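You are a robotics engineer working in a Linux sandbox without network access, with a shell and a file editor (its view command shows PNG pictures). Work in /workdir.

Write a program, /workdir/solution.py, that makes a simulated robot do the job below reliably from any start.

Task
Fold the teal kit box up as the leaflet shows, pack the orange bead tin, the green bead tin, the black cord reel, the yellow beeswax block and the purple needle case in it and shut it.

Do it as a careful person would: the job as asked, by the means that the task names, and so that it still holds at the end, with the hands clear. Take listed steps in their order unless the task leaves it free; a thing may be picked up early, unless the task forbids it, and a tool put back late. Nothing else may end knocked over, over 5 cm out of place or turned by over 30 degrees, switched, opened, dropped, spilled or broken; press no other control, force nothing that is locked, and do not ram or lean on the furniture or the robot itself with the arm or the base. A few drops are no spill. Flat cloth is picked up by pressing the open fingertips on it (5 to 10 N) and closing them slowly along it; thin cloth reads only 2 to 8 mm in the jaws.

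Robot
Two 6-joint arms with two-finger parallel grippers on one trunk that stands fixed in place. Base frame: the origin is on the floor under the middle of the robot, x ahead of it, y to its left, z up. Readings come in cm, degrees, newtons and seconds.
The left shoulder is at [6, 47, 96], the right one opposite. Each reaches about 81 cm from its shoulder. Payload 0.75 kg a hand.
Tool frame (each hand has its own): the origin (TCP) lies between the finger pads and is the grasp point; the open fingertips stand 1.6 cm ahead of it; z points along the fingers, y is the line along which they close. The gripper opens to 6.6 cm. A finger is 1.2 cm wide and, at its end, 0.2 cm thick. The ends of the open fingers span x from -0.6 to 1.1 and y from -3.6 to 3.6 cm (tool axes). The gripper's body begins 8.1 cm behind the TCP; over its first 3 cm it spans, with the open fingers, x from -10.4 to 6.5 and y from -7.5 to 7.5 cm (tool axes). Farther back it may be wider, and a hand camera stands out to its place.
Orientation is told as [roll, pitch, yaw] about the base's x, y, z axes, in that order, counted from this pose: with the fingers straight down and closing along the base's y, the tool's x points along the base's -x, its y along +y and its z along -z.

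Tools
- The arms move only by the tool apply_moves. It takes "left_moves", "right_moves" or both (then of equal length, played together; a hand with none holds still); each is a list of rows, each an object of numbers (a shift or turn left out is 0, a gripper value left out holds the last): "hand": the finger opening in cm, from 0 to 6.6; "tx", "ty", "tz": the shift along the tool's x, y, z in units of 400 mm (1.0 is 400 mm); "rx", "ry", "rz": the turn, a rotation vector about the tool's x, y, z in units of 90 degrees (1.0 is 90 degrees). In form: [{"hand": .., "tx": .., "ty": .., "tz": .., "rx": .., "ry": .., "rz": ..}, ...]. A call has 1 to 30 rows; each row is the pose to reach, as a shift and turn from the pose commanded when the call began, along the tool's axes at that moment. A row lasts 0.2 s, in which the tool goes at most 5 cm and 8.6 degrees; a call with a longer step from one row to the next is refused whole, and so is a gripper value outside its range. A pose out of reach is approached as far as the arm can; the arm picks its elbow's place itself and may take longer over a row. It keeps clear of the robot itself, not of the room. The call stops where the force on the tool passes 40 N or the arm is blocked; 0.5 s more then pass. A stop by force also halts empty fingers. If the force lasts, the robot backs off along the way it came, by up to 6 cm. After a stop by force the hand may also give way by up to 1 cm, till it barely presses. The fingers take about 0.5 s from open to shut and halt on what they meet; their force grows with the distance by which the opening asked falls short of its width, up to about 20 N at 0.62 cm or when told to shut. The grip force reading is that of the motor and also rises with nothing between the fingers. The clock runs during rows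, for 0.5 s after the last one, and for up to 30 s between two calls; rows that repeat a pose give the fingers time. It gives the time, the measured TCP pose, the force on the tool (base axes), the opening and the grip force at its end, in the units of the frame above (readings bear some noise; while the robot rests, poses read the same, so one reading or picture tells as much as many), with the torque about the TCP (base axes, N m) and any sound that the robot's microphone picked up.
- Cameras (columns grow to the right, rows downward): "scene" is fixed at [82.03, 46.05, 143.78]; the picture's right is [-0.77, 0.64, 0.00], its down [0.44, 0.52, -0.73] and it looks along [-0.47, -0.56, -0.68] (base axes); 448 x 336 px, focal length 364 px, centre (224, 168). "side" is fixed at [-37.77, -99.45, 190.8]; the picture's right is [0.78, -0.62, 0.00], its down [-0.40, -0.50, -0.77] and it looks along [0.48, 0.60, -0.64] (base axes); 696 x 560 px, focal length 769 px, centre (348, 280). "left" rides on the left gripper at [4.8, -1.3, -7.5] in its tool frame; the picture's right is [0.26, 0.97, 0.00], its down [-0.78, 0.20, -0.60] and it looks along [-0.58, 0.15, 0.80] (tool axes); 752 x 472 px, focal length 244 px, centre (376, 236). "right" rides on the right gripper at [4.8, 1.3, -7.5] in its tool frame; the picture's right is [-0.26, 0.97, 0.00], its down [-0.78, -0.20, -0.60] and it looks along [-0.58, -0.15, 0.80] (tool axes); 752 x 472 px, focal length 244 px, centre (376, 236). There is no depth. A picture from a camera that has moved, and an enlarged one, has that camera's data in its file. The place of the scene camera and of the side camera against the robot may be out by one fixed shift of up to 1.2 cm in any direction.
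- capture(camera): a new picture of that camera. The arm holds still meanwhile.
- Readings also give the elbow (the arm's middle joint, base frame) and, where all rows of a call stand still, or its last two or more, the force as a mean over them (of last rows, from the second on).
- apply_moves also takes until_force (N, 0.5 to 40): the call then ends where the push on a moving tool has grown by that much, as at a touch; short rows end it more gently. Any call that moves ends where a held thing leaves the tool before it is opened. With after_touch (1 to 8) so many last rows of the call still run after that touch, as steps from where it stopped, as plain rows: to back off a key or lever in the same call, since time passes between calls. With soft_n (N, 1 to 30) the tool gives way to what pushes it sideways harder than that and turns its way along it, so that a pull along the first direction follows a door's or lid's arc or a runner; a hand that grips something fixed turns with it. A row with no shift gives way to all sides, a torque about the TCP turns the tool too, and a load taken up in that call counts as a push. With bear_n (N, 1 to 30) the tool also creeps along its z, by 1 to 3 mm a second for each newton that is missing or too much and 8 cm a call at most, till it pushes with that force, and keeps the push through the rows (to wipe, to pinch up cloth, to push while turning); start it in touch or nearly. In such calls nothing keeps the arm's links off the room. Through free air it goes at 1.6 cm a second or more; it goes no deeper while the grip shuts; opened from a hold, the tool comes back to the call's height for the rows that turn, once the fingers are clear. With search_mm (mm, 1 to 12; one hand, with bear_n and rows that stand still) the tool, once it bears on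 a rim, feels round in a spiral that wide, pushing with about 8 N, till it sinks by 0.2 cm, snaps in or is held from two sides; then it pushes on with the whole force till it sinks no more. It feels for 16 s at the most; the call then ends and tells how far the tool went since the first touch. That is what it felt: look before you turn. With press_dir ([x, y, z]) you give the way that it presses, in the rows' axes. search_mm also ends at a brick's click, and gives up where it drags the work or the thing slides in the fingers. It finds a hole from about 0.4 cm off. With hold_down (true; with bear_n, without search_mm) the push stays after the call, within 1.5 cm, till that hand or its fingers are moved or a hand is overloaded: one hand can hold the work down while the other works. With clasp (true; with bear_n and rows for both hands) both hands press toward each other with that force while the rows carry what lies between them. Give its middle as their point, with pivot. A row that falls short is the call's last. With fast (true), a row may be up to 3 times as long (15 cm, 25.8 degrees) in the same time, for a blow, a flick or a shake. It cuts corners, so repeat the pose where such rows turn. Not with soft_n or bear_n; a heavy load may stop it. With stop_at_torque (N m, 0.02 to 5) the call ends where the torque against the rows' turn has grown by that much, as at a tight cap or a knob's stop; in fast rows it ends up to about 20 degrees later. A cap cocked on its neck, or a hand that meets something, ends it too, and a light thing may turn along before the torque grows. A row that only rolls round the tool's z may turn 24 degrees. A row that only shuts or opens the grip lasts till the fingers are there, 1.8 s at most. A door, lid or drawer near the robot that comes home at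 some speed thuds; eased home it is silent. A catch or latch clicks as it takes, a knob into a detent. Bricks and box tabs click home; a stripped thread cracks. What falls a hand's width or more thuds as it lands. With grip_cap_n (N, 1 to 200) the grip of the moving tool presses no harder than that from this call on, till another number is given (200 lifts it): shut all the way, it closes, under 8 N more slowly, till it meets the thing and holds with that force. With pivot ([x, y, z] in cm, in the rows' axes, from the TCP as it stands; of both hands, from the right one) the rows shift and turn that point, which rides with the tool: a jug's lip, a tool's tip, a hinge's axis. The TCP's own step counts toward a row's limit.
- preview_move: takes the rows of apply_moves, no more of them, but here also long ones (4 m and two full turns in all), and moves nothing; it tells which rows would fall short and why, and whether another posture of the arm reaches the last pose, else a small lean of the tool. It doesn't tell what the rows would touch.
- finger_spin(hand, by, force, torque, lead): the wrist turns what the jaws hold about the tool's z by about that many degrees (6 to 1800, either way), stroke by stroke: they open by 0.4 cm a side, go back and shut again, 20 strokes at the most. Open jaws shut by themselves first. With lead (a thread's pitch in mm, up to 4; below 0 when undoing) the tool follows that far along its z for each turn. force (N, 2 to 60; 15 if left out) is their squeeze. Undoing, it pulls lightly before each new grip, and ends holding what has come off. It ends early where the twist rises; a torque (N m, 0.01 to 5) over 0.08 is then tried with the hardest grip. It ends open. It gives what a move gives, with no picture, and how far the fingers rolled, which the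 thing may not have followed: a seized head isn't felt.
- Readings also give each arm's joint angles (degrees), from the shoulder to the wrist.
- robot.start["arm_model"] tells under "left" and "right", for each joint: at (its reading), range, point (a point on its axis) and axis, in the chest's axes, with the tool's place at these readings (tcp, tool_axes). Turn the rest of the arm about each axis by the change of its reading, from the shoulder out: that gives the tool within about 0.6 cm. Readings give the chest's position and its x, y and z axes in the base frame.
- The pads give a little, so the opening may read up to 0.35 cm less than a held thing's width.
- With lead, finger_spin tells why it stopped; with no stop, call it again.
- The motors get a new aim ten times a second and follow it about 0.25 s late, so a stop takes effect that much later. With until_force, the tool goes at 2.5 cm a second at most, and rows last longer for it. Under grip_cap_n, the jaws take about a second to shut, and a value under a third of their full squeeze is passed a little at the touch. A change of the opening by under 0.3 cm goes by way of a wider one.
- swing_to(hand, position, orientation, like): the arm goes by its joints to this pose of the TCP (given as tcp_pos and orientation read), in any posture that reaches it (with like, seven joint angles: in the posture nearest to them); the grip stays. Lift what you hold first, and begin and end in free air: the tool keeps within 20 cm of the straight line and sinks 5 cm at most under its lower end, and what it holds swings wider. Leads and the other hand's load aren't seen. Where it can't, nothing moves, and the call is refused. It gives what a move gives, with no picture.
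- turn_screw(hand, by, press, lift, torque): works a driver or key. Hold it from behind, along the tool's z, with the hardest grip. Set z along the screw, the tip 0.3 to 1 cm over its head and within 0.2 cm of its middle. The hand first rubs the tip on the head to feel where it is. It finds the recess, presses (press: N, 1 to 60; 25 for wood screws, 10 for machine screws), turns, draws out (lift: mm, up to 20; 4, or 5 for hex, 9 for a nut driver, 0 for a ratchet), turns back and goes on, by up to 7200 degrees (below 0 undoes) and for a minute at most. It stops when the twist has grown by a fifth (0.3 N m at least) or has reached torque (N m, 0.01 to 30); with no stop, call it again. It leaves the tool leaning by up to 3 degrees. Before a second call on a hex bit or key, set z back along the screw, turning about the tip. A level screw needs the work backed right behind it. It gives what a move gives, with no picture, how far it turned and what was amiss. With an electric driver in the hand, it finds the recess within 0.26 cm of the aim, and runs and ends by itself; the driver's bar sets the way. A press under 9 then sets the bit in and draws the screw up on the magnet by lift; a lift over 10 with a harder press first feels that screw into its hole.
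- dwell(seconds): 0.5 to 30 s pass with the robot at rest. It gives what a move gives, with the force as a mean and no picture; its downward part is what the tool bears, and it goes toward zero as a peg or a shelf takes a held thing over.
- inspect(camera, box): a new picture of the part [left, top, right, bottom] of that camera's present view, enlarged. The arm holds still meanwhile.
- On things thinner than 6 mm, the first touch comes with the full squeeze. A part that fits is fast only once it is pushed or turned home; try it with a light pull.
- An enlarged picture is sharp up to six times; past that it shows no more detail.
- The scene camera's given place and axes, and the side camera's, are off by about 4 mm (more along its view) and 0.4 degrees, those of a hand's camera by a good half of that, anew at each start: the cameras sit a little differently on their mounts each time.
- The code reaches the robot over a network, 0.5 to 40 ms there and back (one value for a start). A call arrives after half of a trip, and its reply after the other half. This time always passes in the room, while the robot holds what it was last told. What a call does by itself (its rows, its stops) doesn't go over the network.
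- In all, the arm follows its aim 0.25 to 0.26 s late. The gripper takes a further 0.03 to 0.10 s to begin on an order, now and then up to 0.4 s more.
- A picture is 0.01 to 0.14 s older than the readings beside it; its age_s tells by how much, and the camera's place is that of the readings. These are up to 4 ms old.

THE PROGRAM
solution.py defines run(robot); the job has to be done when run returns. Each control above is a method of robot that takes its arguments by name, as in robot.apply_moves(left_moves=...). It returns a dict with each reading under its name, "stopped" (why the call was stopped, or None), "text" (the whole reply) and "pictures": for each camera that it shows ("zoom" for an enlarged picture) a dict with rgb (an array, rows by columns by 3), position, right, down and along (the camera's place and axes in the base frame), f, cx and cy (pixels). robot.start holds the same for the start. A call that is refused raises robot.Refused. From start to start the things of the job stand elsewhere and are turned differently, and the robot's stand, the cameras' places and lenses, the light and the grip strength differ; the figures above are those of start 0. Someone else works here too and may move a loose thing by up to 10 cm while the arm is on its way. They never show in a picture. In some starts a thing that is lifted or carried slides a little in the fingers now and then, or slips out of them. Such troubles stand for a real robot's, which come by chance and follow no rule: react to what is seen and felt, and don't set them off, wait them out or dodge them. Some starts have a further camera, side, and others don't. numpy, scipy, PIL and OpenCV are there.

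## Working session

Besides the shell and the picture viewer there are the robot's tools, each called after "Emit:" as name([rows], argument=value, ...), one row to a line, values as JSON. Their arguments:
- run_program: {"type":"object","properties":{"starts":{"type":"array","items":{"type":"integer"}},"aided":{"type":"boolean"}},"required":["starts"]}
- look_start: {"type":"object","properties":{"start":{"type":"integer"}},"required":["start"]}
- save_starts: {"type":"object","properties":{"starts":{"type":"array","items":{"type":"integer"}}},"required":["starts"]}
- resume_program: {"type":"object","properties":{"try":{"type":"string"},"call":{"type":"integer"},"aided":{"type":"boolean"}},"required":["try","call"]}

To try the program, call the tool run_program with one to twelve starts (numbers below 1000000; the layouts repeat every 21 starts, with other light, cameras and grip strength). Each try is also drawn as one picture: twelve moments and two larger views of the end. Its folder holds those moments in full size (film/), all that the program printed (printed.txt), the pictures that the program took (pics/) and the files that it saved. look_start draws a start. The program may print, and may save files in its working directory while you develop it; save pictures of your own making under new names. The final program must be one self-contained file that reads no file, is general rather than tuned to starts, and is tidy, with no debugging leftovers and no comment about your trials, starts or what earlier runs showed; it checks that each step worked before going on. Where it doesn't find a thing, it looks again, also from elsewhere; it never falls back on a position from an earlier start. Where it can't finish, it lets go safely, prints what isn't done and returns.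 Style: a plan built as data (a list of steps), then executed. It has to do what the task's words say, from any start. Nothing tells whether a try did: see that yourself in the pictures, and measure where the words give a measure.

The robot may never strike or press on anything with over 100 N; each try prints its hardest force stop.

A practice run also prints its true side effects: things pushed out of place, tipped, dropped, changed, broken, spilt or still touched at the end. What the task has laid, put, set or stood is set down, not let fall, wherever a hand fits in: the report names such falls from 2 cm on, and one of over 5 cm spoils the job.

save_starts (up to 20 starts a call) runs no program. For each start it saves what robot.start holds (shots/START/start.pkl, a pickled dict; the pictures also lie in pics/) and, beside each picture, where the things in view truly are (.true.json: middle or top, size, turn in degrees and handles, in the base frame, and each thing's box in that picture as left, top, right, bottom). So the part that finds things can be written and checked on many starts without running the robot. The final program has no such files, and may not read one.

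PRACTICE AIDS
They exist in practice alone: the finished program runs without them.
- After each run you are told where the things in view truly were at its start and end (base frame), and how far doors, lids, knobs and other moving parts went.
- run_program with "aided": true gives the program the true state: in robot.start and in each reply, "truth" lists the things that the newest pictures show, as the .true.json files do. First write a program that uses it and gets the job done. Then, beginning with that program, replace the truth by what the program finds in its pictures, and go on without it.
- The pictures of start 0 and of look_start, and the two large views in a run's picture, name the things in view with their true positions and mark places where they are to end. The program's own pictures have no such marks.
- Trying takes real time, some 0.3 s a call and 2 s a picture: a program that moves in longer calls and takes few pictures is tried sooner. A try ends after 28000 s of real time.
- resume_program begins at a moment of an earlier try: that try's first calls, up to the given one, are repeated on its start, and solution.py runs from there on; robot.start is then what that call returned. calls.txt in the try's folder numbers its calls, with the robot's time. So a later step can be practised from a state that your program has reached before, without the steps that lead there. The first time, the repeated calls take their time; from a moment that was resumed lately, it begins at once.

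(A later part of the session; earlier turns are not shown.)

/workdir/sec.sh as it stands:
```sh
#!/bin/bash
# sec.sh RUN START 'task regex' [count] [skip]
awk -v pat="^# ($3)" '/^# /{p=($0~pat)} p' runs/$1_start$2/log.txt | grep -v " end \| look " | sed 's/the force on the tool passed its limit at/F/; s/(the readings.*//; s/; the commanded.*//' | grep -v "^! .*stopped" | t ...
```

```bash
cd /workdir && for s in 0 1 2; do echo "=== $s"; ./sec.sh 087 $s 'back wall|lid' 70; done
```

```text
=== 0
# back wall call 609 t=1120
  620 grip [[17.04,1.66],[17.22,1.55]] w0.21 g20 F2/3 | BW-0 LID0 FL58 @34.9,3.3,-30 t0
  621 raised [[-1.61,17.65],[-1.47,17.81]] w0.21 g20 F-1/2 | BW-0 LID12 FL48 @35.4,2.1,-28 t2
= est FW79 WT82 IW96 BW34 FL54 LS88 LF82 LB85 LW84 RS89 RF80 RB87 RW84 @35.6,2.9,-30
= tru FW89 WT84 IW95 BW35 LID2 FL53 LS89 LF90 LB86 LW85 RS89 RF90 RB87 RW84 @35.2,3.1,-30 t0
# back wall call 632 t=1162
  632 aside green bead tin 424 w6.61 g0 F-4/-3 | BW35 LID2 FL53 @35.2,3.1,-30 t0
  636 measured right [33.75,-22.5,-37.07] [33.93,-22.36,116.57] [46.5,-10.0,-30.0] w6.61 g0 F1/3 | BW35 LID2 FL53 @35.2,3.1,-30 t0
  640 carry 3.57 w3.57 g11 F3/2 | BW35 LID2 FL53 @35.2,3.1,-30 t0
  641 carry 3.57 w3.57 g11 F-5/2 | BW35 LID2 FL53 @35.2,3.1,-30 t0
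  642 carry 3.57 w3.57 g11 F1/2 | BW35 LID2 FL53 @35.2,3.1,-30 t0
  666 grip [[12.96,11.32],[13.17,11.32]] w0.21 g19 F2/3 | BW35 LID2 FL53 @35.1,2.8,-29 t0
  667 raised [[-1.83,17.51],[-1.69,17.66]] w0.21 g20 F-0/3 | BW35 LID9 FL46 @35.1,2.2,-30 t1
= est FW90 WT83 IW96 BW38 LID3 FL51 LS88 LF79 LB85 LW85 RS90 RF81 RB86 RW85 @36.2,3.0,-29
= tru FW89 WT84 IW95 BW39 LID2 FL52 LS89 LF90 LB86 LW85 RS89 RF90 RB87 RW84 @35.5,3.0,-29 t0
# lid call 804 t=1421
  814 over [[-11.77,14.88],[-5.73,12.2]] w6.61 g0 F1/2 | BW38 LID34 FL55 @34.7,1.7,-26 t0
  816 tuck [[-10.44,13.13],[-6.58,11.65]] w4.13 g1 F3/2 | BW38 LID39 FL67 @34.5,1.7,-24 t0
  817 tuck [[-10.8,11.79],[-7.06,11.25]] w3.78 g0 F2/2 | BW38 LID45 FL76 @34.5,1.9,-25 t0
  819 tuck [[-10.65,10.73],[-7.37,10.97]] w3.29 g0 F4/2 | BW38 LID51 FL78 @34.8,2.5,-26 t0
  820 tuck [[-9.82,10.01],[-7.06,10.61]] w2.83 g0 F1/2 | BW38 LID55 FL76 @35.5,3.5,-26 t0
  821 tuck [[-10.15,8.31],[-7.49,9.17]] w2.80 g0 F2/2 | BW38 LID63 FL73 @35.8,3.9,-27 t0
  823 tuck [[-10.79,6.64],[-7.51,7.76]] w3.46 g1 F2/2 | BW38 LID71 FL65 @35.9,4.0,-28 t0
  824 tuck [[-10.99,5.65],[-7.76,6.81]] w3.43 g0 F2/2 | BW38 LID76 FL59 @35.9,4.1,-28 t0
  825 home [[-11.09,4.96],[-7.85,6.09]] w3.43 g1 F3/2 | BW38 LID80 FL55 @35.9,4.1,-28 t0
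  826 home [[-11.12,4.62],[-7.91,5.69]] w3.39 g0 F-0/2 | BW38 LID83 FL50 @35.9,4.1,-28 t0
  828 home [[-11.47,4.94],[-8.09,5.54]] w3.43 g1 F-0/1 | BW38 LID84 FL44 @35.9,4.0,-27 t0
  830 home [[-11.86,5.12],[-8.4,5.23]] w3.46 g1 F3/1 | BW38 LID85 FL32 @35.9,3.8,-27 t0
  832 home [[-12.07,5.34],[-8.66,4.98]] w3.43 g0 F11/1 | BW38 LID87 FL12 @35.8,3.6,-27 t0
= est FW90 WT83 IW96 BW57 LID44 FL22 LS89 LF86 LB86 LW83 RS89 RF82 RB87 RW89 @36.5,3.8,-26
= tru FW89 WT91 IW88 BW51 LID52 FL14 LS89 LF90 LB86 LW85 RS89 RF90 RB87 RW84 @35.8,3.6,-26 t0
# lid call 846 t=1485
  857 over [[-11.6,15.11],[-5.56,12.43]] w6.61 g0 F6/13 | BW51 LID65 FL14 @35.7,3.6,-26 t0
  859 tuck [[-10.73,14.0],[-7.13,12.55]] w3.88 g0 F17/12 | BW51 LID65 FL14 @35.7,3.6,-26 t0
  861 tuck [[-11.32,12.61],[-7.8,12.04]] w3.57 g0 F20/13 | BW51 LID65 FL14 @35.7,3.6,-26 t0
  863 tuck [[-11.11,11.45],[-7.76,11.66]] w3.36 g1 F23/2 | BW51 LID65 FL24 @35.7,4.2,-26 t0
  865 tuck [[-10.82,10.27],[-7.57,10.99]] w3.33 g10 F23/2 | BW51 LID66 FL29 @35.8,5.2,-26 t0
  867 tuck [[-10.18,7.48],[-7.63,8.34]] w2.69 g1 F4/2 | BW51 LID77 FL10 @36.7,7.2,-28 t0
  869 tuck [[-10.63,5.96],[-7.39,7.09]] w3.43 g0 F-4/2 | BW51 LID89 FL10 @38.3,10.1,-25 t0
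  871 tuck [[-10.91,5.65],[-7.68,6.82]] w3.43 g0 F-4/2 | BW51 LID89 FL10 @38.3,10.1,-25 t0
  873 home [[-11.15,5.01],[-7.91,6.13]] w3.43 g0 F-5/2 | BW51 LID89 FL10 @38.3,10.1,-25 t0
  874 home [[-11.39,4.88],[-8.12,5.94]] w3.43 g0 F-3/1 | BW51 LID89 FL10 @38.3,10.1,-25 t0
  875 home [[-11.65,4.87],[-8.28,5.46]] w3.43 g0 F-4/1 | BW51 LID89 FL10 @38.3,10.1,-25 t0
  876 home [[-12.1,4.94],[-8.67,5.05]] w3.43 g0 F-3/1 | BW51 LID89 FL10 @38.3,10.1,-25 t0
  877 home [[-12.2,5.17],[-8.79,4.8]] w3.43 g0 F-3/2 | BW51 LID89 FL10 @38.3,10.1,-25 t0
= est FW90 WT83 IW96 BW57 LID44 FL22 LS89 LF86 LB86 LW83 RS89 RF82 RB87 RW89 @36.5,3.8,-26
= tru FW89 WT91 IW88 BW88 LID89 FL21 LS92 LF90 LB90 LW88 RS92 RF90 RB90 RW88 @38.3,10.2,-26 t0
TROUBLE the box can't be made out
=== 1
# back wall call 597 t=1106
  597 aside orange bead tin 344 w6.60 g0 F-3/-1 | BW-0 LID-0 FL55 @36.3,3.8,-30 t0
  600 measured left [31.5,55.62,-75.0] [31.55,54.62,90.0] [31.5,-6.88,-90.0] w6.60 g0 F2/0 | BW-0 LID-0 FL55 @36.3,3.8,-30 t0
  606 carry 3.60 w3.60 g11 F3/1 | BW-0 LID-0 FL55 @36.3,3.8,-30 t0
  607 carry 3.60 w3.60 g11 F-4/-1 | BW-0 LID-0 FL55 @36.3,3.8,-30 t0
  608 carry 3.60 w3.60 g10 F1/0 | BW-0 LID-0 FL55 @36.3,3.8,-30 t0
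  616 aside black cord reel 336 w6.60 g0 F-5/-0 | BW-0 LID-0 FL55 @36.3,3.8,-30 t0
  620 measured right [31.57,-19.38,76.93] [31.72,-19.17,0.0] [46.5,-6.88,75.0] w6.60 g0 F3/2 | BW-0 LID-0 FL55 @36.3,3.8,-30 t0
  626 carry 2.90 w2.90 g11 F2/2 | BW-0 LID-0 FL55 @36.3,3.8,-30 t0
  627 carry 2.90 w2.90 g11 F-5/2 | BW-0 LID-0 FL55 @36.3,3.8,-30 t0
  628 carry 2.90 w2.90 g11 F2/1 | BW-0 LID-0 FL55 @36.3,3.8,-30 t0
  655 grip [[17.04,1.71],[17.2,1.61]] w0.19 g29 F5/16 | BW-0 LID-0 FL57 @36.3,3.9,-30 t0
  656 raised [[-1.93,17.52],[-1.8,17.66]] w0.19 g29 F-1/14 | BW-0 LID10 FL42 @36.5,4.0,-30 t1
= est FW90 WT83 IW96 BW37 LID3 FL49 LS88 LF83 LB87 LW85 RS90 RF83 RB87 RW85 @35.8,4.0,-30
= tru FW89 WT82 IW96 BW39 FL51 LS89 LF90 LB87 LW86 RS89 RF90 RB88 RW84 @36.6,4.1,-30 t0
# lid call 789 t=1376
  797 over [[-11.69,14.71],[-5.65,12.04]] w6.60 g0 F1/16 | BW36 LID36 FL56 @36.5,4.4,-27 t0
  798 tuck [[-10.26,12.97],[-6.44,11.49]] w4.10 g0 F2/16 | BW36 LID42 FL55 @36.5,4.5,-27 t0
  799 tuck [[-10.73,11.73],[-6.97,11.19]] w3.80 g1 F2/17 | BW36 LID47 FL63 @36.5,4.5,-27 t0
  801 tuck [[-10.44,10.58],[-7.11,10.82]] w3.34 g1 F3/14 | BW36 LID52 FL81 @36.5,4.5,-26 t0
  803 tuck [[-9.99,10.1],[-7.2,10.72]] w2.86 g0 F2/14 | BW36 LID62 FL82 @36.5,4.5,-26 t0
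  805 tuck [[-10.1,8.0],[-7.51,8.84]] w2.72 g0 F1/2 | BW36 LID70 FL73 @37.1,5.6,-28 t0
  807 tuck [[-10.82,6.81],[-7.58,7.92]] w3.42 g0 F-1/1 | BW36 LID73 FL62 @37.5,5.9,-28 t0
  808 tuck [[-11.0,5.76],[-7.78,6.91]] w3.42 g0 F1/2 | BW36 LID78 FL58 @37.5,5.9,-28 t0
  809 home [[-11.11,5.33],[-7.87,6.45]] w3.43 g0 F3/2 | BW36 LID79 FL56 @37.5,5.9,-28 t0
  810 home [[-11.12,4.7],[-7.88,5.77]] w3.42 g0 F-1/2 | BW36 LID82 FL53 @37.5,5.9,-28 t0
  812 home [[-11.53,5.02],[-8.14,5.6]] w3.44 g0 F-1/2 | BW36 LID83 FL48 @37.5,5.9,-28 t0
  814 home [[-11.87,5.06],[-8.43,5.17]] w3.44 g1 F8/1 | BW36 LID86 FL30 @37.5,5.8,-27 t0
  816 home [[-12.13,5.36],[-8.71,4.98]] w3.44 g1 F8/2 | BW36 LID87 FL18 @37.4,5.6,-27 t0
= est FW90 WT83 IW96 BW58 LID44 FL21 LS89 LF86 LB86 LW84 RS90 RF82 RB88 RW89 @36.6,5.8,-27
= tru FW89 WT95 IW84 BW51 LID53 FL12 LS90 LF90 LB87 LW86 RS90 RF90 RB88 RW84 @37.2,5.6,-27 t0
# lid call 830 t=1442
  830 aside yellow beeswax block 1656 w6.60 g0 F-2/-2 | BW51 LID53 FL12 @37.2,5.6,-27 t0
  834 measured right [31.15,3.54,-33.62] None [54.0,-19.38,315.0] w6.58 g0 F1/2 | BW51 LID53 FL12 @37.2,5.6,-27 t0
  842 measured right [31.4,4.65,-27.1] None [59.0,-19.38,270.0] w6.58 g0 F0/1 | BW51 LID53 FL12 @37.2,5.6,-27 t0
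  850 measured right [31.47,4.54,-31.26] None [59.0,-19.38,270.0] w6.58 g0 F2/1 | BW51 LID53 FL12 @37.2,5.6,-27 t0
  858 measured right [31.48,4.51,-30.05] None [59.0,-19.38,270.0] w6.58 g0 F1/0 | BW51 LID53 FL12 @37.2,5.6,-27 t0
  866 measured right [31.45,4.56,-29.89] None [59.0,-19.38,270.0] w6.58 g0 F1/0 | BW51 LID53 FL12 @37.2,5.6,-27 t0
! lid: the yellow beeswax block can't be made out
= est FW90 WT83 IW96 BW47 LID57 FL13 LS89 LF86 LB84 LW85 RS91 RF86 RB84 RW75 @36.3,5.5,-27
= tru FW89 WT95 IW84 BW51 LID53 FL12 LS90 LF90 LB87 LW86 RS90 RF90 RB88 RW84 @37.2,5.6,-27 t0
# lid call 882 t=1491
  893 over [[-10.67,15.71],[-4.63,13.06]] w6.60 g0 F14/14 | BW51 LID62 FL12 @37.2,5.7,-27 t0
  895 tuck [[-9.34,14.17],[-5.46,12.68]] w4.16 g2 F27/14 | BW51 LID61 FL12 @37.3,5.5,-26 t0
  STOP stopped in row 3 (left hand): F 40 N 
= est FW90 WT83 IW96 BW50 LID55 FL14 LS89 LF88 LB86 LW85 RS90 RF88 RB87 RW75 @36.6,5.5,-26
= tru FW89 WT88 IW91 BW52 LID53 FL12 LS90 LF90 LB87 LW86 RS89 RF90 RB88 RW77 @37.4,5.6,-26 t0
# lid call 904 t=1525
  904 aside purple needle case 1568 w6.60 g0 F2/-3 | BW52 LID53 FL12 @37.4,5.6,-26 t0
  907 measured right [37.15,0.23,-29.45] None [54.0,-19.38,315.0] w6.58 g0 F0/1 | BW52 LID53 FL12 @37.4,5.6,-26 t0
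  916 measured right [38.83,1.92,-26.49] None [56.5,-19.38,315.0] w6.58 g0 F2/2 | BW52 LID53 FL12 @37.4,5.6,-26 t0
  924 measured right [38.81,1.86,-26.99] None [56.5,-19.38,315.0] w6.58 g0 F1/1 | BW52 LID53 FL12 @37.4,5.6,-26 t0
  932 measured right [38.93,1.85,-26.05] None [56.5,-19.38,315.0] w6.58 g0 F1/1 | BW52 LID53 FL12 @37.4,5.6,-26 t0
  940 measured right [38.85,1.86,-26.99] None [56.5,-19.38,315.0] w6.58 g0 F1/1 | BW52 LID53 FL12 @37.4,5.6,-26 t0
! lid: the purple needle case can't be made out
= est FW90 WT83 IW96 BW50 LID55 FL13 LS90 LF87 LB86 LW85 RS90 RF84 RB87 RW74 @36.6,5.5,-26
= tru FW89 WT88 IW91 BW52 LID53 FL12 LS90 LF90 LB87 LW86 RS89 RF90 RB88 RW77 @37.4,5.6,-26 t0
TROUBLE the lid doesn't stay as it should
=== 2
# back wall call 733 t=1365
  733 aside yellow beeswax block 448 w6.59 g0 F-2/1 | BW-0 LID0 FL52 @35.2,16.9,1 t0
  736 measured left [31.5,62.0,270.0] [31.35,61.85,90.0] [36.5,2.0,270.0] w6.59 g0 F3/-1 | BW-0 LID0 FL52 @35.2,16.9,1 t0
  741 carry 2.73 w2.73 g10 F2/-1 | BW-0 LID0 FL52 @35.2,16.9,1 t0
  742 carry 2.73 w2.73 g10 F-4/-0 | BW-0 LID0 FL52 @35.2,16.9,1 t0
  743 carry 2.73 w2.73 g10 F1/-0 | BW-0 LID0 FL52 @35.2,16.9,1 t0
  751 aside purple needle case 376 w6.59 g0 F-4/1 | BW-0 LID0 FL52 @35.2,16.9,1 t0
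  755 measured right [44.29,-4.81,35.34] [44.07,-5.19,31.33] [29.0,2.0,0.0] w6.59 g0 F-0/1 | BW-0 LID0 FL52 @35.2,16.9,1 t0
  761 carry 1.93 w1.93 g10 F2/2 | BW-0 LID0 FL52 @35.2,16.9,1 t0
  762 carry 1.93 w1.93 g10 F-4/2 | BW-0 LID0 FL52 @35.2,16.9,1 t0
  763 carry 1.93 w1.93 g10 F-3/1 | BW-0 LID0 FL52 @35.2,16.9,1 t0
  769 aside orange bead tin 456 w6.59 g0 F-4/-0 | BW-0 LID0 FL52 @35.2,16.9,1 t0
  772 measured left [34.0,54.5,45.0] [33.8,54.2,180.0] [51.5,14.5,45.0] w6.59 g0 F3/3 | BW-0 LID0 FL52 @35.2,16.9,1 t0
  777 carry 3.57 w3.57 g10 F4/2 | BW-0 LID0 FL52 @35.2,16.9,1 t0
  778 carry 3.57 w3.57 g9 F-4/1 | BW-0 LID0 FL52 @35.2,16.9,1 t0
  779 carry 3.57 w3.57 g10 F1/2 | BW-0 LID0 FL52 @35.2,16.9,1 t0
  785 aside black cord reel 416 w6.57 g0 F-4/0 | BW-0 LID0 FL52 @35.2,16.9,1 t0
  788 measured left [59.0,47.0,105.0] [58.9,46.35,90.0] [44.0,2.0,15.0] w6.57 g0 F3/1 | BW-0 LID0 FL52 @35.2,16.9,1 t0
  791 carry 2.75 w2.75 g9 F4/1 | BW-0 LID0 FL52 @35.2,16.9,1 t0
  792 carry 2.75 w2.75 g10 F-5/-0 | BW-0 LID0 FL52 @35.2,16.9,1 t0
  793 carry 2.75 w2.75 g10 F1/-0 | BW-0 LID0 FL52 @35.2,16.9,1 t0
  818 grip [[16.99,1.37],[17.15,1.27]] w0.19 g33 F1/2 | BW-0 LID1 FL57 @35.3,16.8,2 t0
  819 raised [[-2.05,17.61],[-1.92,17.75]] w0.19 g33 F0/2 | BW-0 LID12 FL43 @36.4,16.3,2 t4
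= est FW90 WT83 IW96 BW37 LID-1 FL52 LS89 LF80 LB84 LW85 RS89 RF76 RB89 RW81 @37.1,15.6,0
= tru FW89 WT91 IW88 BW36 LID2 FL50 LS89 LF90 LB84 LW86 RS90 RF90 RB89 RW83 @35.7,16.9,1 t0
# lid call 1029 t=1795
  1037 over [[-11.91,14.89],[-5.9,12.2]] w6.59 g0 F1/14 | BW36 LID37 FL52 @35.7,16.7,2 t0
  1039 tuck [[-10.28,12.89],[-6.43,11.42]] w4.12 g1 F-0/2 | BW36 LID43 FL52 @35.7,16.7,3 t0
  1040 tuck [[-10.75,11.79],[-6.97,11.26]] w3.82 g0 F2/3 | BW36 LID45 FL67 @35.7,16.6,3 t0
  1042 tuck [[-10.53,10.91],[-7.19,11.13]] w3.34 g3 F12/2 | BW36 LID45 FL91 @35.8,16.3,3 t0
  STOP stopped in row 3 (left hand): the held thing left the tool
  1046 tuck [[-10.09,10.37],[-7.22,10.99]] w2.94 g5 F8/-4 | BW36 LID45 FL108 @35.7,16.2,4 t0
  STOP stopped in row 2 (left hand): F 40 N 
= est FW90 WT83 IW96 BW34 LID2 FL51 LS89 LF79 LB85 LW86 RS90 RF81 RB90 RW80 @37.0,15.5,1
= tru FW89 WT91 IW88 BW36 LID33 FL66 LS89 LF90 LB84 LW86 RS89 RF90 RB89 RW80 @35.9,16.2,6 t0
```

```bash
cd /workdir && ls runs/087_start0 | grep -v ck_ ; ls runs/087_start0/film runs/087_start0/pics | tail -40; ls pics | head -50
```

```text
calls.txt
film
film.png
log.txt
map.png
pics
printed.txt
solution.py
865_zoom.json
865_zoom.png
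902_zoom.json
902_zoom.png
904_zoom.json
904_zoom.png
906_left.json
906_left.png
908_left.json
908_left.png
950_zoom.json
950_zoom.png
953_zoom.json
953_zoom.png
956_left.json
956_left.png
959_left.json
959_left.png
960_scene.json
960_scene.png
963_zoom.json
963_zoom.png
965_zoom.json
965_zoom.png
968_left.json
968_left.png
970_left.json
970_left.png
971_scene.json
971_scene.png
973_zoom.json
973_zoom.png
975_zoom.json
975_zoom.png
978_left.json
978_left.png
981_left.json
981_left.png
982_scene.json
982_scene.png
leaf.png
m.png
maps.png
scenes.png
```

```bash
cd /workdir && nproc; free -g | head -2; for r in 07[0-9] 08[0-9]; do :; done; for d in runs/0[78]*; do echo -n "$d $(stat -c %y $d/log.txt 2>/dev/null | cut -c12-19) "; grep -o "calls [0-9]* t [0-9]* real [0-9]* cpu [0-9]*" $d/printed.txt | tail -1; echo; done | grep -v '^$' | tail -70
```

```text
2
               total        used        free      shared  buff/cache   available
Mem:               3           0           3           0           0           3
runs/070_start9  
runs/071_start9  
runs/072_start9  
runs/073_start9  
runs/074_start9  
runs/075_start9  
runs/076_start3  
runs/076_start9  
runs/077_start0  
runs/077_start13  
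runs/077_start18  
runs/077_start4  
runs/077_start7  
runs/077_start8  
runs/078_start0 00:42:49 calls 162 t 253 real 226 cpu 11
runs/078_start9 00:40:36 calls 86 t 104 real 92 cpu 8
runs/079_start0 00:48:32 calls 166 t 267 real 214 cpu 11
runs/079_start4 00:48:43 calls 166 t 284 real 227 cpu 17
runs/079_start9 00:47:17 calls 117 t 170 real 140 cpu 11
runs/080_start0 00:52:11 calls 59 t 72 real 70 cpu 8
runs/080_start4 00:51:51 calls 47 t 56 real 49 cpu 4
runs/080_start9 00:51:54 calls 50 t 62 real 53 cpu 4
runs/081_start0 01:08:51 calls 317 t 540 real 453 cpu 30
runs/081_start4 01:11:57 calls 436 t 749 real 639 cpu 22
runs/081_start9 01:11:11 calls 402 t 728 real 594 cpu 27
runs/082_start0 01:27:45 calls 218 t 377 real 362 cpu 16
runs/082_start2 01:27:03 calls 207 t 341 real 320 cpu 22
runs/082_start4 01:27:36 calls 223 t 377 real 353 cpu 17
runs/082_start9 01:36:51 calls 595 t 846 real 908 cpu 90
runs/083_start0 02:14:14 calls 405 t 744 real 812 cpu 23
runs/083_start1 02:14:25 calls 421 t 777 real 863 cpu 21
runs/083_start2 02:17:53 calls 629 t 988 real 1070 cpu 52
runs/083_start3 02:13:53 calls 435 t 752 real 794 cpu 21
runs/083_start4 02:12:54 calls 389 t 692 real 772 cpu 27
runs/083_start9 02:16:07 calls 450 t 874 real 964 cpu 28
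runs/084_start3 02:36:47 calls 410 t 725 real 708 cpu 20
runs/085_start0 03:08:34 calls 544 t 1003 real 1379 cpu 22
runs/085_start1 03:10:33 calls 574 t 1066 real 1510 cpu 26
runs/085_start2 03:00:38 calls 286 t 603 real 828 cpu 23
runs/085_start3 03:09:39 calls 599 t 1033 real 1450 cpu 25
runs/085_start4 03:03:19 calls 386 t 725 real 975 cpu 74
runs/085_start9 03:09:29 calls 552 t 1047 real 1435 cpu 28
runs/086_start0 03:46:46 calls 638 t 1168 real 1438 cpu 27
runs/086_start1 03:45:59 calls 608 t 1111 real 1390 cpu 22
runs/086_start2 03:48:09 calls 696 t 1252 real 1520 cpu 30
runs/086_start3 03:42:33 calls 563 t 960 real 1152 cpu 17
runs/086_start4 03:45:59 calls 661 t 1156 real 1350 cpu 32
runs/086_start9 03:44:59 calls 568 t 1081 real 1331 cpu 23
runs/087_start0 04:25:28 calls 920 t 1609 real 1793 cpu 129
runs/087_start1 04:24:24 calls 955 t 1581 real 1689 cpu 104
runs/087_start2 04:27:14 calls 1056 t 1834 real 1860 cpu 108
runs/087_start3 04:21:21 calls 757 t 1371 real 1546 cpu 29
runs/087_start4 04:18:43 calls 660 t 1164 real 1385 cpu 29
runs/087_start9 04:20:00 calls 672 t 1260 real 1465 cpu 27
```

```bash
cd /workdir && cat src/b_box.py
```

```text
# ---------------------------------------------------------------- the box model

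def rectangle(half, near, far):
    return [(-half, near), (half, near), (half, far), (-half, far)]


def blank_panels():
    """name: (parent, a point of the crease, the direction away from it, outlines) in the flat blank."""
    tabs = [[(s * 3.05, -15.5), (s * 3.25, -15.8), (s * 6.45, -15.8), (s * 6.6, -15.5)] for s in (1, -1)]
    panels = {
        'base': (None, (0, 0), (0, 1), [rectangle(8.65, -6.4, 6.4)]),
        'front wall': ('base', (0, -6.4), (0, -1), [rectangle(8.8, -10.7, -6.4)]),
        'wall top': ('front wall', (0, -10.7), (0, -1), [rectangle(8.43, -11.35, -10.7)]),
        'inner wall': ('wall top', (0, -11.35), (0, -1),
                       [[(-8.15, -15.5), (8.15, -15.5), (8.42, -11.35), (-8.42, -11.35)]] + tabs),
        'back wall': ('base', (0, 6.4), (0, 1), [rectangle(8.75, 6.4, 10.75)]),
        'lid': ('back wall', (0, 10.75), (0, 1), [rectangle(8.2, 10.75, 22.55)]),
        'flap': ('lid', (0, 22.55), (0, 1), [[(-7.8, 22.55), (7.8, 22.55), (6.6, 26.15), (-6.6, 26.15)]]),
    }
    for name, s in (('left', -1), ('right', 1)):
        for part, parent, point, away, outline in (
                ('side', 'base', (8.65, 0), (1, 0), [(8.65, -6.1), (13, -6.1), (13, 6.15), (8.65, 6.15)]),
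                ('front ear', name + ' side', (10.8, -6.1), (0, -1),
                 [(8.95, -6.1), (8.95, -11.65), (11.85, -11.65), (12.85, -9.7), (12.85, -6.1)]),
                ('back ear', name + ' side', (10.8, 6.15), (0, 1),
                 [(8.95, 6.15), (8.95, 11.2), (11.8, 11.2), (12.85, 9.25), (12.85, 6.15)]),
                ('wing', 'lid', (8.2, 18), (1, 0),
                 [(8.2, 11.45), (9.4, 11.9), (10.3, 12.95), (11.75, 15.35), (11.75, 20.65), (8.2, 21.95)])):
            mirror = np.array([s, 1])
            panels[f'{name} {part}'] = (parent, mirror * point, mirror * away, [mirror * outline])
    return panels


PANELS = blank_panels()
NAMES = list(PANELS)
SLOT = {name: i + 2 for i, name in enumerate(NAMES) if i}  # a state is x, y, yaw and the creases' angles
STATE = len(NAMES) + 2


def blank_shapes():
    """Points along the card's edges, points on its faces, and the planes that bound each piece."""
    edges, faces, planes, owners = [], [], [], []
    for i, (_, _, _, outlines) in enumerate(PANELS.values()):
        for outline in outlines:
            corners = np.array(outline, float)
            bounds = [(0, 0, 1, CARD), (0, 0, -1, 0)]
            for a, b in zip(corners, np.roll(corners, -1, 0)):
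                length = norm(b - a)
                along = (b - a) / length
                out = np.array([along[1], -along[0]])
                out *= np.sign(out @ (a - corners.mean(0)))
                bounds.append((*out, 0, out @ a))
                if length > 1:
                    edges += [(i, *(a + along * t), z, *along, 0) for z in (0, CARD)
                              for t in np.linspace(0.3, length - 0.3, int(length / 0.55))]
            grid = np.mgrid[-12.6:13:1.4, -15.1:26:1.4].reshape(2, -1).T
            inside = np.all([grid @ bound[:2] < bound[3] for bound in bounds[2:]], 0)
            faces += [(i, *point, CARD / 2) for point in grid[inside]]
            planes.append(bounds + bounds[-1:] * (8 - len(bounds)))
            owners.append(i)
    return np.array(edges), np.array(faces), np.array(planes), np.array(owners)


def carried_by():
    """Entry [i, j] tells whether panel i turns with crease j."""
    table = np.eye(len(NAMES), dtype=bool)
    for i, name in enumerate(NAMES[1:], 1):
        table[i] |= table[NAMES.index(PANELS[name][0])]
    return table


EDGES, FACES, PLANES, PLANE_PANEL = blank_shapes()
EDGE_PANEL = EDGES[:, 0].astype(int)
CARRIED = carried_by()


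class Box:
    """The box in one state: where each panel, crease and edge lies."""

    def __init__(self, state):
        self.state = np.array(state, float)
        self.origin, self.axes = on_table(self.state), turn(UP * self.state[2])
        rots, shifts, pivots, hinges = [self.axes], [self.origin], [self.origin], [UP]
        for name in NAMES[1:]:
            parent, point, away, _ = PANELS[name]
            rot, shift = rots[NAMES.index(parent)], shifts[NAMES.index(parent)]
            point = np.array([*point, CARD / 2])
            pivots.append(shift + rot @ point)
            hinges.append(rot @ [away[1], -away[0], 0])
            rots.append(turn(hinges[-1] * self[name]) @ rot)
            shifts.append(pivots[-1] - rots[-1] @ point)
        self.rots, self.shifts, self.pivots, self.hinges = map(np.array, (rots, shifts, pivots, hinges))

    def __getitem__(self, name):
        return self.state[SLOT[name]]

    def folded(self, angles):
        state = self.state.copy()
        for name, angle in angles.items():
            state[SLOT[name]] = angle
        return Box(state)

    @property
    def place(self):
        return self.state[:3]

    def moved(self, place):
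        return Box([*place, *self.state[3:]])

    def at(self, x, y, z=0.0):
        return self.origin + self.axes @ [x, y, z]

    def points(self, table):
        panel = table[:, 0].astype(int)
        return np.einsum('nij,nj->ni', self.rots[panel], table[:, 1:4]) + self.shifts[panel]

    def shows_face(self, eye, rays):
        """Which rays meet a teal face first, rather than a brown edge or nothing."""
        normals = np.einsum('pij,pkj->kpi', self.rots[PLANE_PANEL], PLANES[..., :3])
        depth = PLANES[..., 3].T + np.sum(normals * (self.shifts[PLANE_PANEL] - eye), 2)
        slope = normals.astype(np.float32) @ rays.T.astype(np.float32) + np.float32(1e-9)
        reach = depth.astype(np.float32)[..., None] / slope
        entries = np.where(slope < 0, reach, np.float32(0))
        entry, leave = entries.max(0), np.where(slope > 0, reach, np.float32(1e6)).min(0)
        hit = np.where((entry < leave) & (entry > 0), entry, np.inf)
        return np.where(entries[:2].max(0) == entry, hit, np.inf).min(0) < np.minimum(hit.min(0) + 1e-4, 1e5)


# ---------------------------------------------------------------- seeing the box

FINGER_OUTLINES = (np.array([(-9, 128), (90, 148), (303, 151), (304, 190), (186, 414), (120, 480), (-9, 480)]),
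                   np.array([(456, 192), (615, 273), (760, 297), (760, 480), (495, 480), (481, 440), (439, 215)]))
HAND_LENS = 244.0, np.array([376.0, 236.0])
CAMERA_WOBBLE = np.array([0.03] * 3 + [0.0015] * 3)
ARM_DOUBT = np.array([0.04, 0.03, 0.03, 0.07, 0.07, 0.07, 0.2, 0.2, 0.25, 0.005, 0.005, 0.005])


def finger_outlines(side):
    """The open fingers' outlines in a hand camera, as slopes of the rays."""
    return [(outline - HAND_LENS[1]) / HAND_LENS[0] * [1 if side == 'left' else -1, 1] for outline in FINGER_OUTLINES]


class View:
    """A picture, and the camera's pose as far as the arm's errors are known."""

    def __init__(self, picture, arm=None):
        self.arm, self.f, self.centre = arm, picture['f'], np.array([picture['cx'], picture['cy']]) - 0.5
        self.rgb = cv2.GaussianBlur(picture['rgb'].astype(np.float32), (0, 0), 0.8)
        self.teal = self.rgb[..., 1:].mean(2) - self.rgb[..., 0]
        self.clear = np.ones(self.teal.shape, np.float32)
        self.eye, self.axes, self.wobble = np.array(picture['position']), camera_axes(picture), np.zeros(6)
        if arm:
            cv2.fillPoly(self.clear, [np.int32(o * self.f + self.centre) for o in finger_outlines(arm.side)], 0)
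            rot = self.axes @ arm.mount[1].T
            self.joints = inverse(arm.side, self.eye - rot @ arm.mount[0], rot)[0]
            self.pose_camera()
        is_teal = self.teal > 0.22 * self.rgb[..., 1] + 2
        self.card = np.where(is_teal, 1, np.where(self.rgb.max(2) < 60, 0, -1)).astype(np.float32) * self.clear

    def pose_camera(self):
        arm = self.arm
        tcp, self.tool, self.pivots, self.hinges = forward(arm.side, self.joints + arm.errors[:6])
        self.eye = tcp + self.tool @ (arm.mount[0] + arm.errors[6:9] + self.wobble[:3])
        self.axes = self.tool @ turn(np.degrees(arm.errors[9:] + self.wobble[3:])) @ arm.mount[1]

    def project(self, points):
        local = (points - self.eye) @ self.axes
        depth = np.maximum(local[..., 2], 0.1)
        return self.centre + self.f * local[..., :2] / depth[..., None], depth

    def rays(self, pixels):
        return np.concatenate([(pixels - self.centre) / self.f, np.ones_like(pixels[..., :1])], -1) @ self.axes.T

    @staticmethod
    def sample(image, pixels):
        return cv2.remap(image, np.clip(pixels, -9, 9999).astype(np.float32), None, cv2.INTER_LINEAR)

    def colours(self, points):
        """The colours at a grid of points; not a number where they can't be seen."""
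        pixels, depth = self.project(points)
        seen = (self.sample(self.clear, pixels) > 0.99) & (depth > 5)
        return np.where(seen[..., None], self.sample(self.rgb, pixels) + 8, np.nan)

    def match(self, box, radius, chosen=slice(None)):
        """Looks for the card's visible edges within a distance of where the model has them."""
        index = np.arange(len(EDGES))[chosen]
        points = box.points(EDGES[index])
        pixels, depth = self.project(points)
        along = self.project(points + 0.1 * np.einsum('nij,nj->ni', box.rots[EDGE_PANEL[index]], EDGES[index, 4:]))[0] - pixels
        length = norm(along, axis=1) + 1e-9
        across = along[:, ::-1] * [1, -1] / length[:, None]
        keep = (depth > 4) & (length * depth > 0.035 * self.f) & (self.sample(self.clear, pixels[None])[0] > 0.99)
        index, pixels, depth, across = index[keep], pixels[keep], depth[keep], across[keep]
        faces = box.shows_face(self.eye, self.rays(np.concatenate([pixels - 0.7 * across, pixels + 0.7 * across])))
        sign = faces[:len(index)].astype(int) - faces[len(index):]
        index, pixels, depth, across = (a[sign != 0] for a in (index, pixels, depth, across * sign[:, None]))
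        if not len(index):
            return Matches(self, index, pixels, across, np.zeros(0, bool))
        span = max(2.0, radius * self.f / np.median(depth))
        steps = np.arange(-np.ceil(span) - 2, np.ceil(span) + 2.1, 0.5)
        line = pixels[:, None] + across[:, None] * steps[:, None]
        teal, clear = self.sample(self.teal, line), self.sample(self.clear, line) > 0.99
        drop = teal[:, :-4] - teal[:, 4:]
        inner = np.pad(teal, ((0, 0), (2, 2)), 'edge')
        inner, outer = inner[:, :-8], inner[:, 8:]
        real = (inner > 8) & (inner - outer > 0.6 * (inner + 12)) & clear[:, :-4] & clear[:, 4:]
        peak = real[:, 1:-1] & (drop[:, 1:-1] >= drop[:, :-2]) & (drop[:, 1:-1] > drop[:, 2:])
        best = np.where(peak, abs(steps[3:-3]), np.inf).argmin(1)
        rows = np.arange(len(index))
        before, top, after = (drop[rows, best + k] for k in range(3))
        offset = steps[3:-3][best] + 0.25 * (before - after) / np.minimum(before - 2 * top + after, -1e-6)
        return Matches(self, index, pixels + across * offset[:, None], across, peak[rows, best])


class Matches(NamedTuple):
    """Edge points that a view should show, where they were seen, and which were found at all."""
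    view: View
    index: np.ndarray
    pixels: np.ndarray
    across: np.ndarray
    found: np.ndarray

    def misfit(self, box):
        """Distances of the found edges from the model's, and their slopes by state and by arm error."""
        view, index, across = self.view, self.index[self.found], self.across[self.found]
        points = box.points(EDGES[index])
        pixels, depth = view.project(points)
        error = np.sum((pixels - self.pixels[self.found]) * across, 1) * depth / view.f
        normal = np.column_stack([across, -np.sum(across * (pixels - view.centre), 1) / view.f]) @ view.axes.T

        def by_turn(pivots, hinges):
            return np.cross(points, normal) @ hinges.T - normal @ np.cross(hinges, pivots).T

        by_state = np.radians(by_turn(box.pivots, box.hinges)) * CARRIED[EDGE_PANEL[index]]
        by_arm = [by_turn(view.pivots, view.hinges), normal @ view.tool, by_turn(view.eye[None], view.tool.T)]
        return error, np.column_stack([normal[:, :2], by_state]), -np.column_stack(by_arm)


def adjust(box, matches, prior, doubt, scale, wobble=CAMERA_WOBBLE, arms=(), rounds=3):
    """Robust least squares over the box's state, each view's wobble and, if given, the arms' errors."""
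    first_view = STATE + 12 * len(arms)
    sigma = np.concatenate([doubt, *[ARM_DOUBT] * len(arms), *[wobble] * len(matches)])
    for _ in range(rounds):
        now = np.concatenate([box.state - prior, *[arm.errors for arm in arms], *[m.view.wobble for m in matches]])
        information, pull = np.diag(sigma ** -2.0), now / sigma ** 2
        for k, match in enumerate(matches):
            error, by_state, by_arm = match.misfit(box)
            slopes = np.zeros((len(error), len(sigma)))
            slopes[:, :STATE], slopes[:, first_view + 6 * k:first_view + 6 * k + 6] = by_state, by_arm[:, 6:]
            if match.view.arm in arms:
                first = STATE + 12 * arms.index(match.view.arm)
                slopes[:, first:first + 12] = by_arm
            weighted = slopes.T / (1 + (error / scale) ** 2) / max(0.12, scale) ** 2
            information += weighted @ slopes
            pull += weighted @ error
        change = -np.linalg.solve(information, pull)
        box = Box(box.state + change[:STATE])
        for k, arm in enumerate(arms):
            arm.errors = arm.errors + change[STATE + 12 * k:STATE + 12 * k + 12]
        for k, match in enumerate(matches):
            match.view.wobble = match.view.wobble + change[first_view + 6 * k:first_view + 6 * k + 6]
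            match.view.pose_camera()
    return box, np.sqrt(np.diag(np.linalg.inv(information)))[:STATE]


def refine(box, views, prior, doubt, radii=(1.6, 0.8, 0.4, 0.2), **options):
    """Draws the model onto the edges in the pictures, from coarse to fine."""
    for radius in radii:
        box, spread = adjust(box, [view.match(box, radius) for view in views], prior, doubt, radius / 3, **options)
    return box, spread


def agreement(box, views, radius=0.13, chosen=slice(None)):
    """For each panel, how many edge points are found, and how many should be."""
    matches = [view.match(box, radius, chosen) for view in views]
    panels = np.concatenate([EDGE_PANEL[m.index] for m in matches])
    found = np.concatenate([m.found for m in matches])
    return np.bincount(panels, found, len(NAMES)), np.bincount(panels, None, len(NAMES))


def merit(box, views, radius=0.13, chosen=slice(None)):
    found, due = agreement(box, views, radius, chosen)
    return found.sum() - 0.4 * due.sum()


def search(box, views, span, yaw_span=180, count=3):
    """Places near the box's where its shape best covers the teal in the pictures."""
    shape = box.moved((0, 0, 0)).points(FACES)

    def scan(points, middle, reach, step, yaws):
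        shifts = np.mgrid[-reach:reach + 0.1:step, -reach:reach + 0.1:step, 0:1].reshape(3, -1).T + [*middle, 0]
        results = []
        for yaw in yaws:
            spots = points @ turn(UP * yaw).T + shifts[:, None]
            cover = sum(view.sample(view.card, view.project(spots)[0]).sum(1) for view in views)
            results.append((cover.max(), *shifts[cover.argmax(), :2], wrap(yaw)))
        return sorted(results, reverse=True)

    rough = []
    for _, *place in scan(shape[::3], box.state[:2], span, 2.0, box.state[2] + np.arange(-yaw_span, yaw_span + 1, 10.0)):
        if len(rough) < count and all(abs(wrap(place[2] - other[2])) > 25 for other in rough):
            rough.append(place)
    return [box.moved(scan(shape, place[:2], 2.1, 0.7, place[2] + np.arange(-9, 10, 3.0))[0][1:]) for place in rough]


def guess_creases(box, views, names, doubt):
    """Tries other angles for some creases and keeps the state that fits best."""
    chosen = CARRIED[EDGE_PANEL][:, [NAMES.index(name) for name in names]].any(1) & (np.arange(len(EDGES)) % 2 == 0)
    ticks = np.arange(0, 111, (5, 11, 18)[min(len(names), 3) - 1])
    trials = [box.folded(dict(zip(names, angles)))
              for angles in np.stack(np.meshgrid(*[ticks] * len(names)), -1).reshape(-1, len(names))]
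    trials.sort(key=lambda trial: -merit(trial, views, 0.15 + 0.15 * len(names), chosen))
    fits = [refine(trial, views, trial.state, doubt, (0.6, 0.3, 0.2))[0] for trial in trials[:len(names) + 1]]
    best = max(fits, key=lambda fit: merit(fit, views))
    gain = agreement(best, views)[0].sum() - agreement(box, views)[0].sum()
    return best if gain > 2 and merit(best, views) > merit(box, views) else box


def fit_box(box, views, doubt):
    """The state that fits the pictures, its spread, and the share of due edges that were found."""
    prior = box.state
    fits = [refine(box, views, prior, doubt, radii)[0] for radii in ((1.6, 0.8, 0.4, 0.2), (0.5, 0.3, 0.2))]
    box = max(fits, key=lambda fit: merit(fit, views))
    groups = [['left side'], ['right side'], ['front wall', 'wall top', 'inner wall'], ['back wall', 'lid']]
    groups += [[name] for name in NAMES if name.endswith(('ear', 'wing', 'flap'))]
    for group in groups:
        found, due = agreement(box, views)
        names = [name for name in group if doubt[SLOT[name]] > 5]
        panels = [NAMES.index(name) for name in group]
        if names and any(found[i] < 0.6 * due[i] + 1 for i in panels if NAMES[i] != 'wall top'):
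            box = guess_creases(box, views, names, doubt)
    box, spread = refine(box, views, box.state, doubt, (0.2,))
    found, due = agreement(box, views)
    return box, spread, found.sum() / max(due.sum(), 60)
```

```bash
cd /workdir && ls runs/087_start0/film runs/087_start2/film; ls runs/087_start2/pics | tail -30 | tr '\n' ' '; tail -30 runs/087_start2/log.txt | cut -c1-220; cat runs/087_start0/printed.txt | cut -c1-600
```

```text
runs/087_start0/film:
00_0s.png
01_50s.png
02_103s.png
03_167s.png
04_265s.png
05_422s.png
06_662s.png
07_817s.png
08_1007s.png
09_1241s.png
10_1527s.png
11_1609s.png

runs/087_start2/film:
00_0s.png
01_52s.png
02_103s.png
03_156s.png
04_254s.png
05_408s.png
06_641s.png
07_833s.png
08_1036s.png
09_1213s.png
10_1492s.png
11_1835s.png
955_right.json 955_right.png 957_right.json 957_right.png 959_right.json 959_right.png 962_left.json 962_left.png 965_right.json 965_right.png 967_right.json 967_right.png 969_right.json 969_right.png 972_left.json 972_left.png 984_zoom.json 984_zoom.png 986_zoom.json 986_zoom.png 988_left.json 988_left.png 990_left.json 990_left.png 992_left.json 992_left.png 994_left.json 994_left.png 996_left.json 996_left.png   1006 look 1 0.66 [] w6.59 g0 F-3/0 |  @35.7,16.8,2 t0
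  1008 look 2 0.66 [] w6.59 g0 F-4/0 |  @35.7,16.8,2 t0
= est FW90 WT83 IW96 BW34 LID2 FL51 LS89 LF78 LB84 LW85 RS89 RF82 RB89 RW82 @36.9,15.6,0
= tru FW89 WT91 IW88 BW36 LID2 FL50 LS89 LF90 LB84 LW86 RS90 RF90 RB89 RW83 @35.7,16.8,2 t0
  1008 end w6.59 g0 F-4/0 |  @35.7,16.8,2 t0
# black cord reel call 1008 t=1762
  1010 measured left [44.0,2.0,15.0] [44.3,1.9,180.0] [36.87,18.1,30.48] w6.59 g0 F1/0 |  @35.7,16.8,2 t0
  1013 carry 2.73 w2.73 g10 F3/1 |  @35.7,16.8,2 t0
  1014 carry 2.73 w2.73 g10 F-4/0 |  @35.7,16.8,2 t0
  1015 carry 2.73 w2.73 g10 F-2/-0 |  @35.7,16.8,2 t0
  1023 look 0 0.61 [] w6.59 g0 F-4/1 |  @35.7,16.8,2 t0
  1025 look 1 0.66 [] w6.59 g0 F-3/0 |  @35.7,16.8,2 t0
  1027 look 2 0.66 [] w6.59 g0 F3/0 |  @35.7,16.8,2 t0
  1029 look 3 0.69 [] w6.59 g0 F-2/-0 |  @35.7,16.8,2 t0
= est FW90 WT83 IW96 BW34 LID2 FL51 LS89 LF79 LB85 LW86 RS90 RF81 RB90 RW80 @37.0,15.5,1
= tru FW89 WT91 IW88 BW36 LID2 FL50 LS89 LF90 LB84 LW86 RS90 RF90 RB89 RW83 @35.7,16.8,2 t0
  1029 end w6.59 g0 F-2/-0 |  @35.7,16.8,2 t0
# lid call 1029 t=1795
  1037 over [[-11.91,14.89],[-5.9,12.2]] w6.59 g0 F1/14 | BW36 LID37 FL52 @35.7,16.7,2 t0
  1039 tuck [[-10.28,12.89],[-6.43,11.42]] w4.12 g1 F-0/2 | BW36 LID43 FL52 @35.7,16.7,3 t0
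  1040 tuck [[-10.75,11.79],[-6.97,11.26]] w3.82 g0 F2/3 | BW36 LID45 FL67 @35.7,16.6,3 t0
  1042 tuck [[-10.53,10.91],[-7.19,11.13]] w3.34 g3 F12/2 | BW36 LID45 FL91 @35.8,16.3,3 t0
  STOP stopped in row 3 (left hand): the held thing left the tool; the commanded pose is now the measured one
  1046 tuck [[-10.09,10.37],[-7.22,10.99]] w2.94 g5 F8/-4 | BW36 LID45 FL108 @35.7,16.2,4 t0
  STOP stopped in row 2 (left hand): the force on the tool passed its limit at 40 N (the readings are from after the stop); the commanded
! lid: stopped in row 2 (left hand): the force on the tool passed its limit at 40 N (the readings are from after the stop); the commanded pose is now the measured one
= est FW90 WT83 IW96 BW34 LID2 FL51 LS89 LF79 LB85 LW86 RS90 RF81 RB90 RW80 @37.0,15.5,1
= tru FW89 WT91 IW88 BW36 LID33 FL66 LS89 LF90 LB84 LW86 RS89 RF90 RB89 RW80 @35.9,16.2,6 t0
  1054 end w6.59 g0 F-5/-3 | BW36 LID33 FL66 @35.9,16.2,6 t0
TROUBLE the left hand gets to no place to look from
LS16 LS34 LS69 LS83 ! RS10 RS30 LS82 RS67 RS82 LF79 ! RF78 LB86 RB87 WT4 WT12 WT22 WT43 WT51 FW33 FW56 IW87 IW97 IW96 ! LW31 LW68 LW85 RW36 RW68 RW83 FL36 FL55 BW34 BW38 yellow+ purple+ orange+ green+ black- black+ LID44 LID44 TROUBLE the box can't be made out | calls 920 t 1609 real 1793 cpu 129
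```

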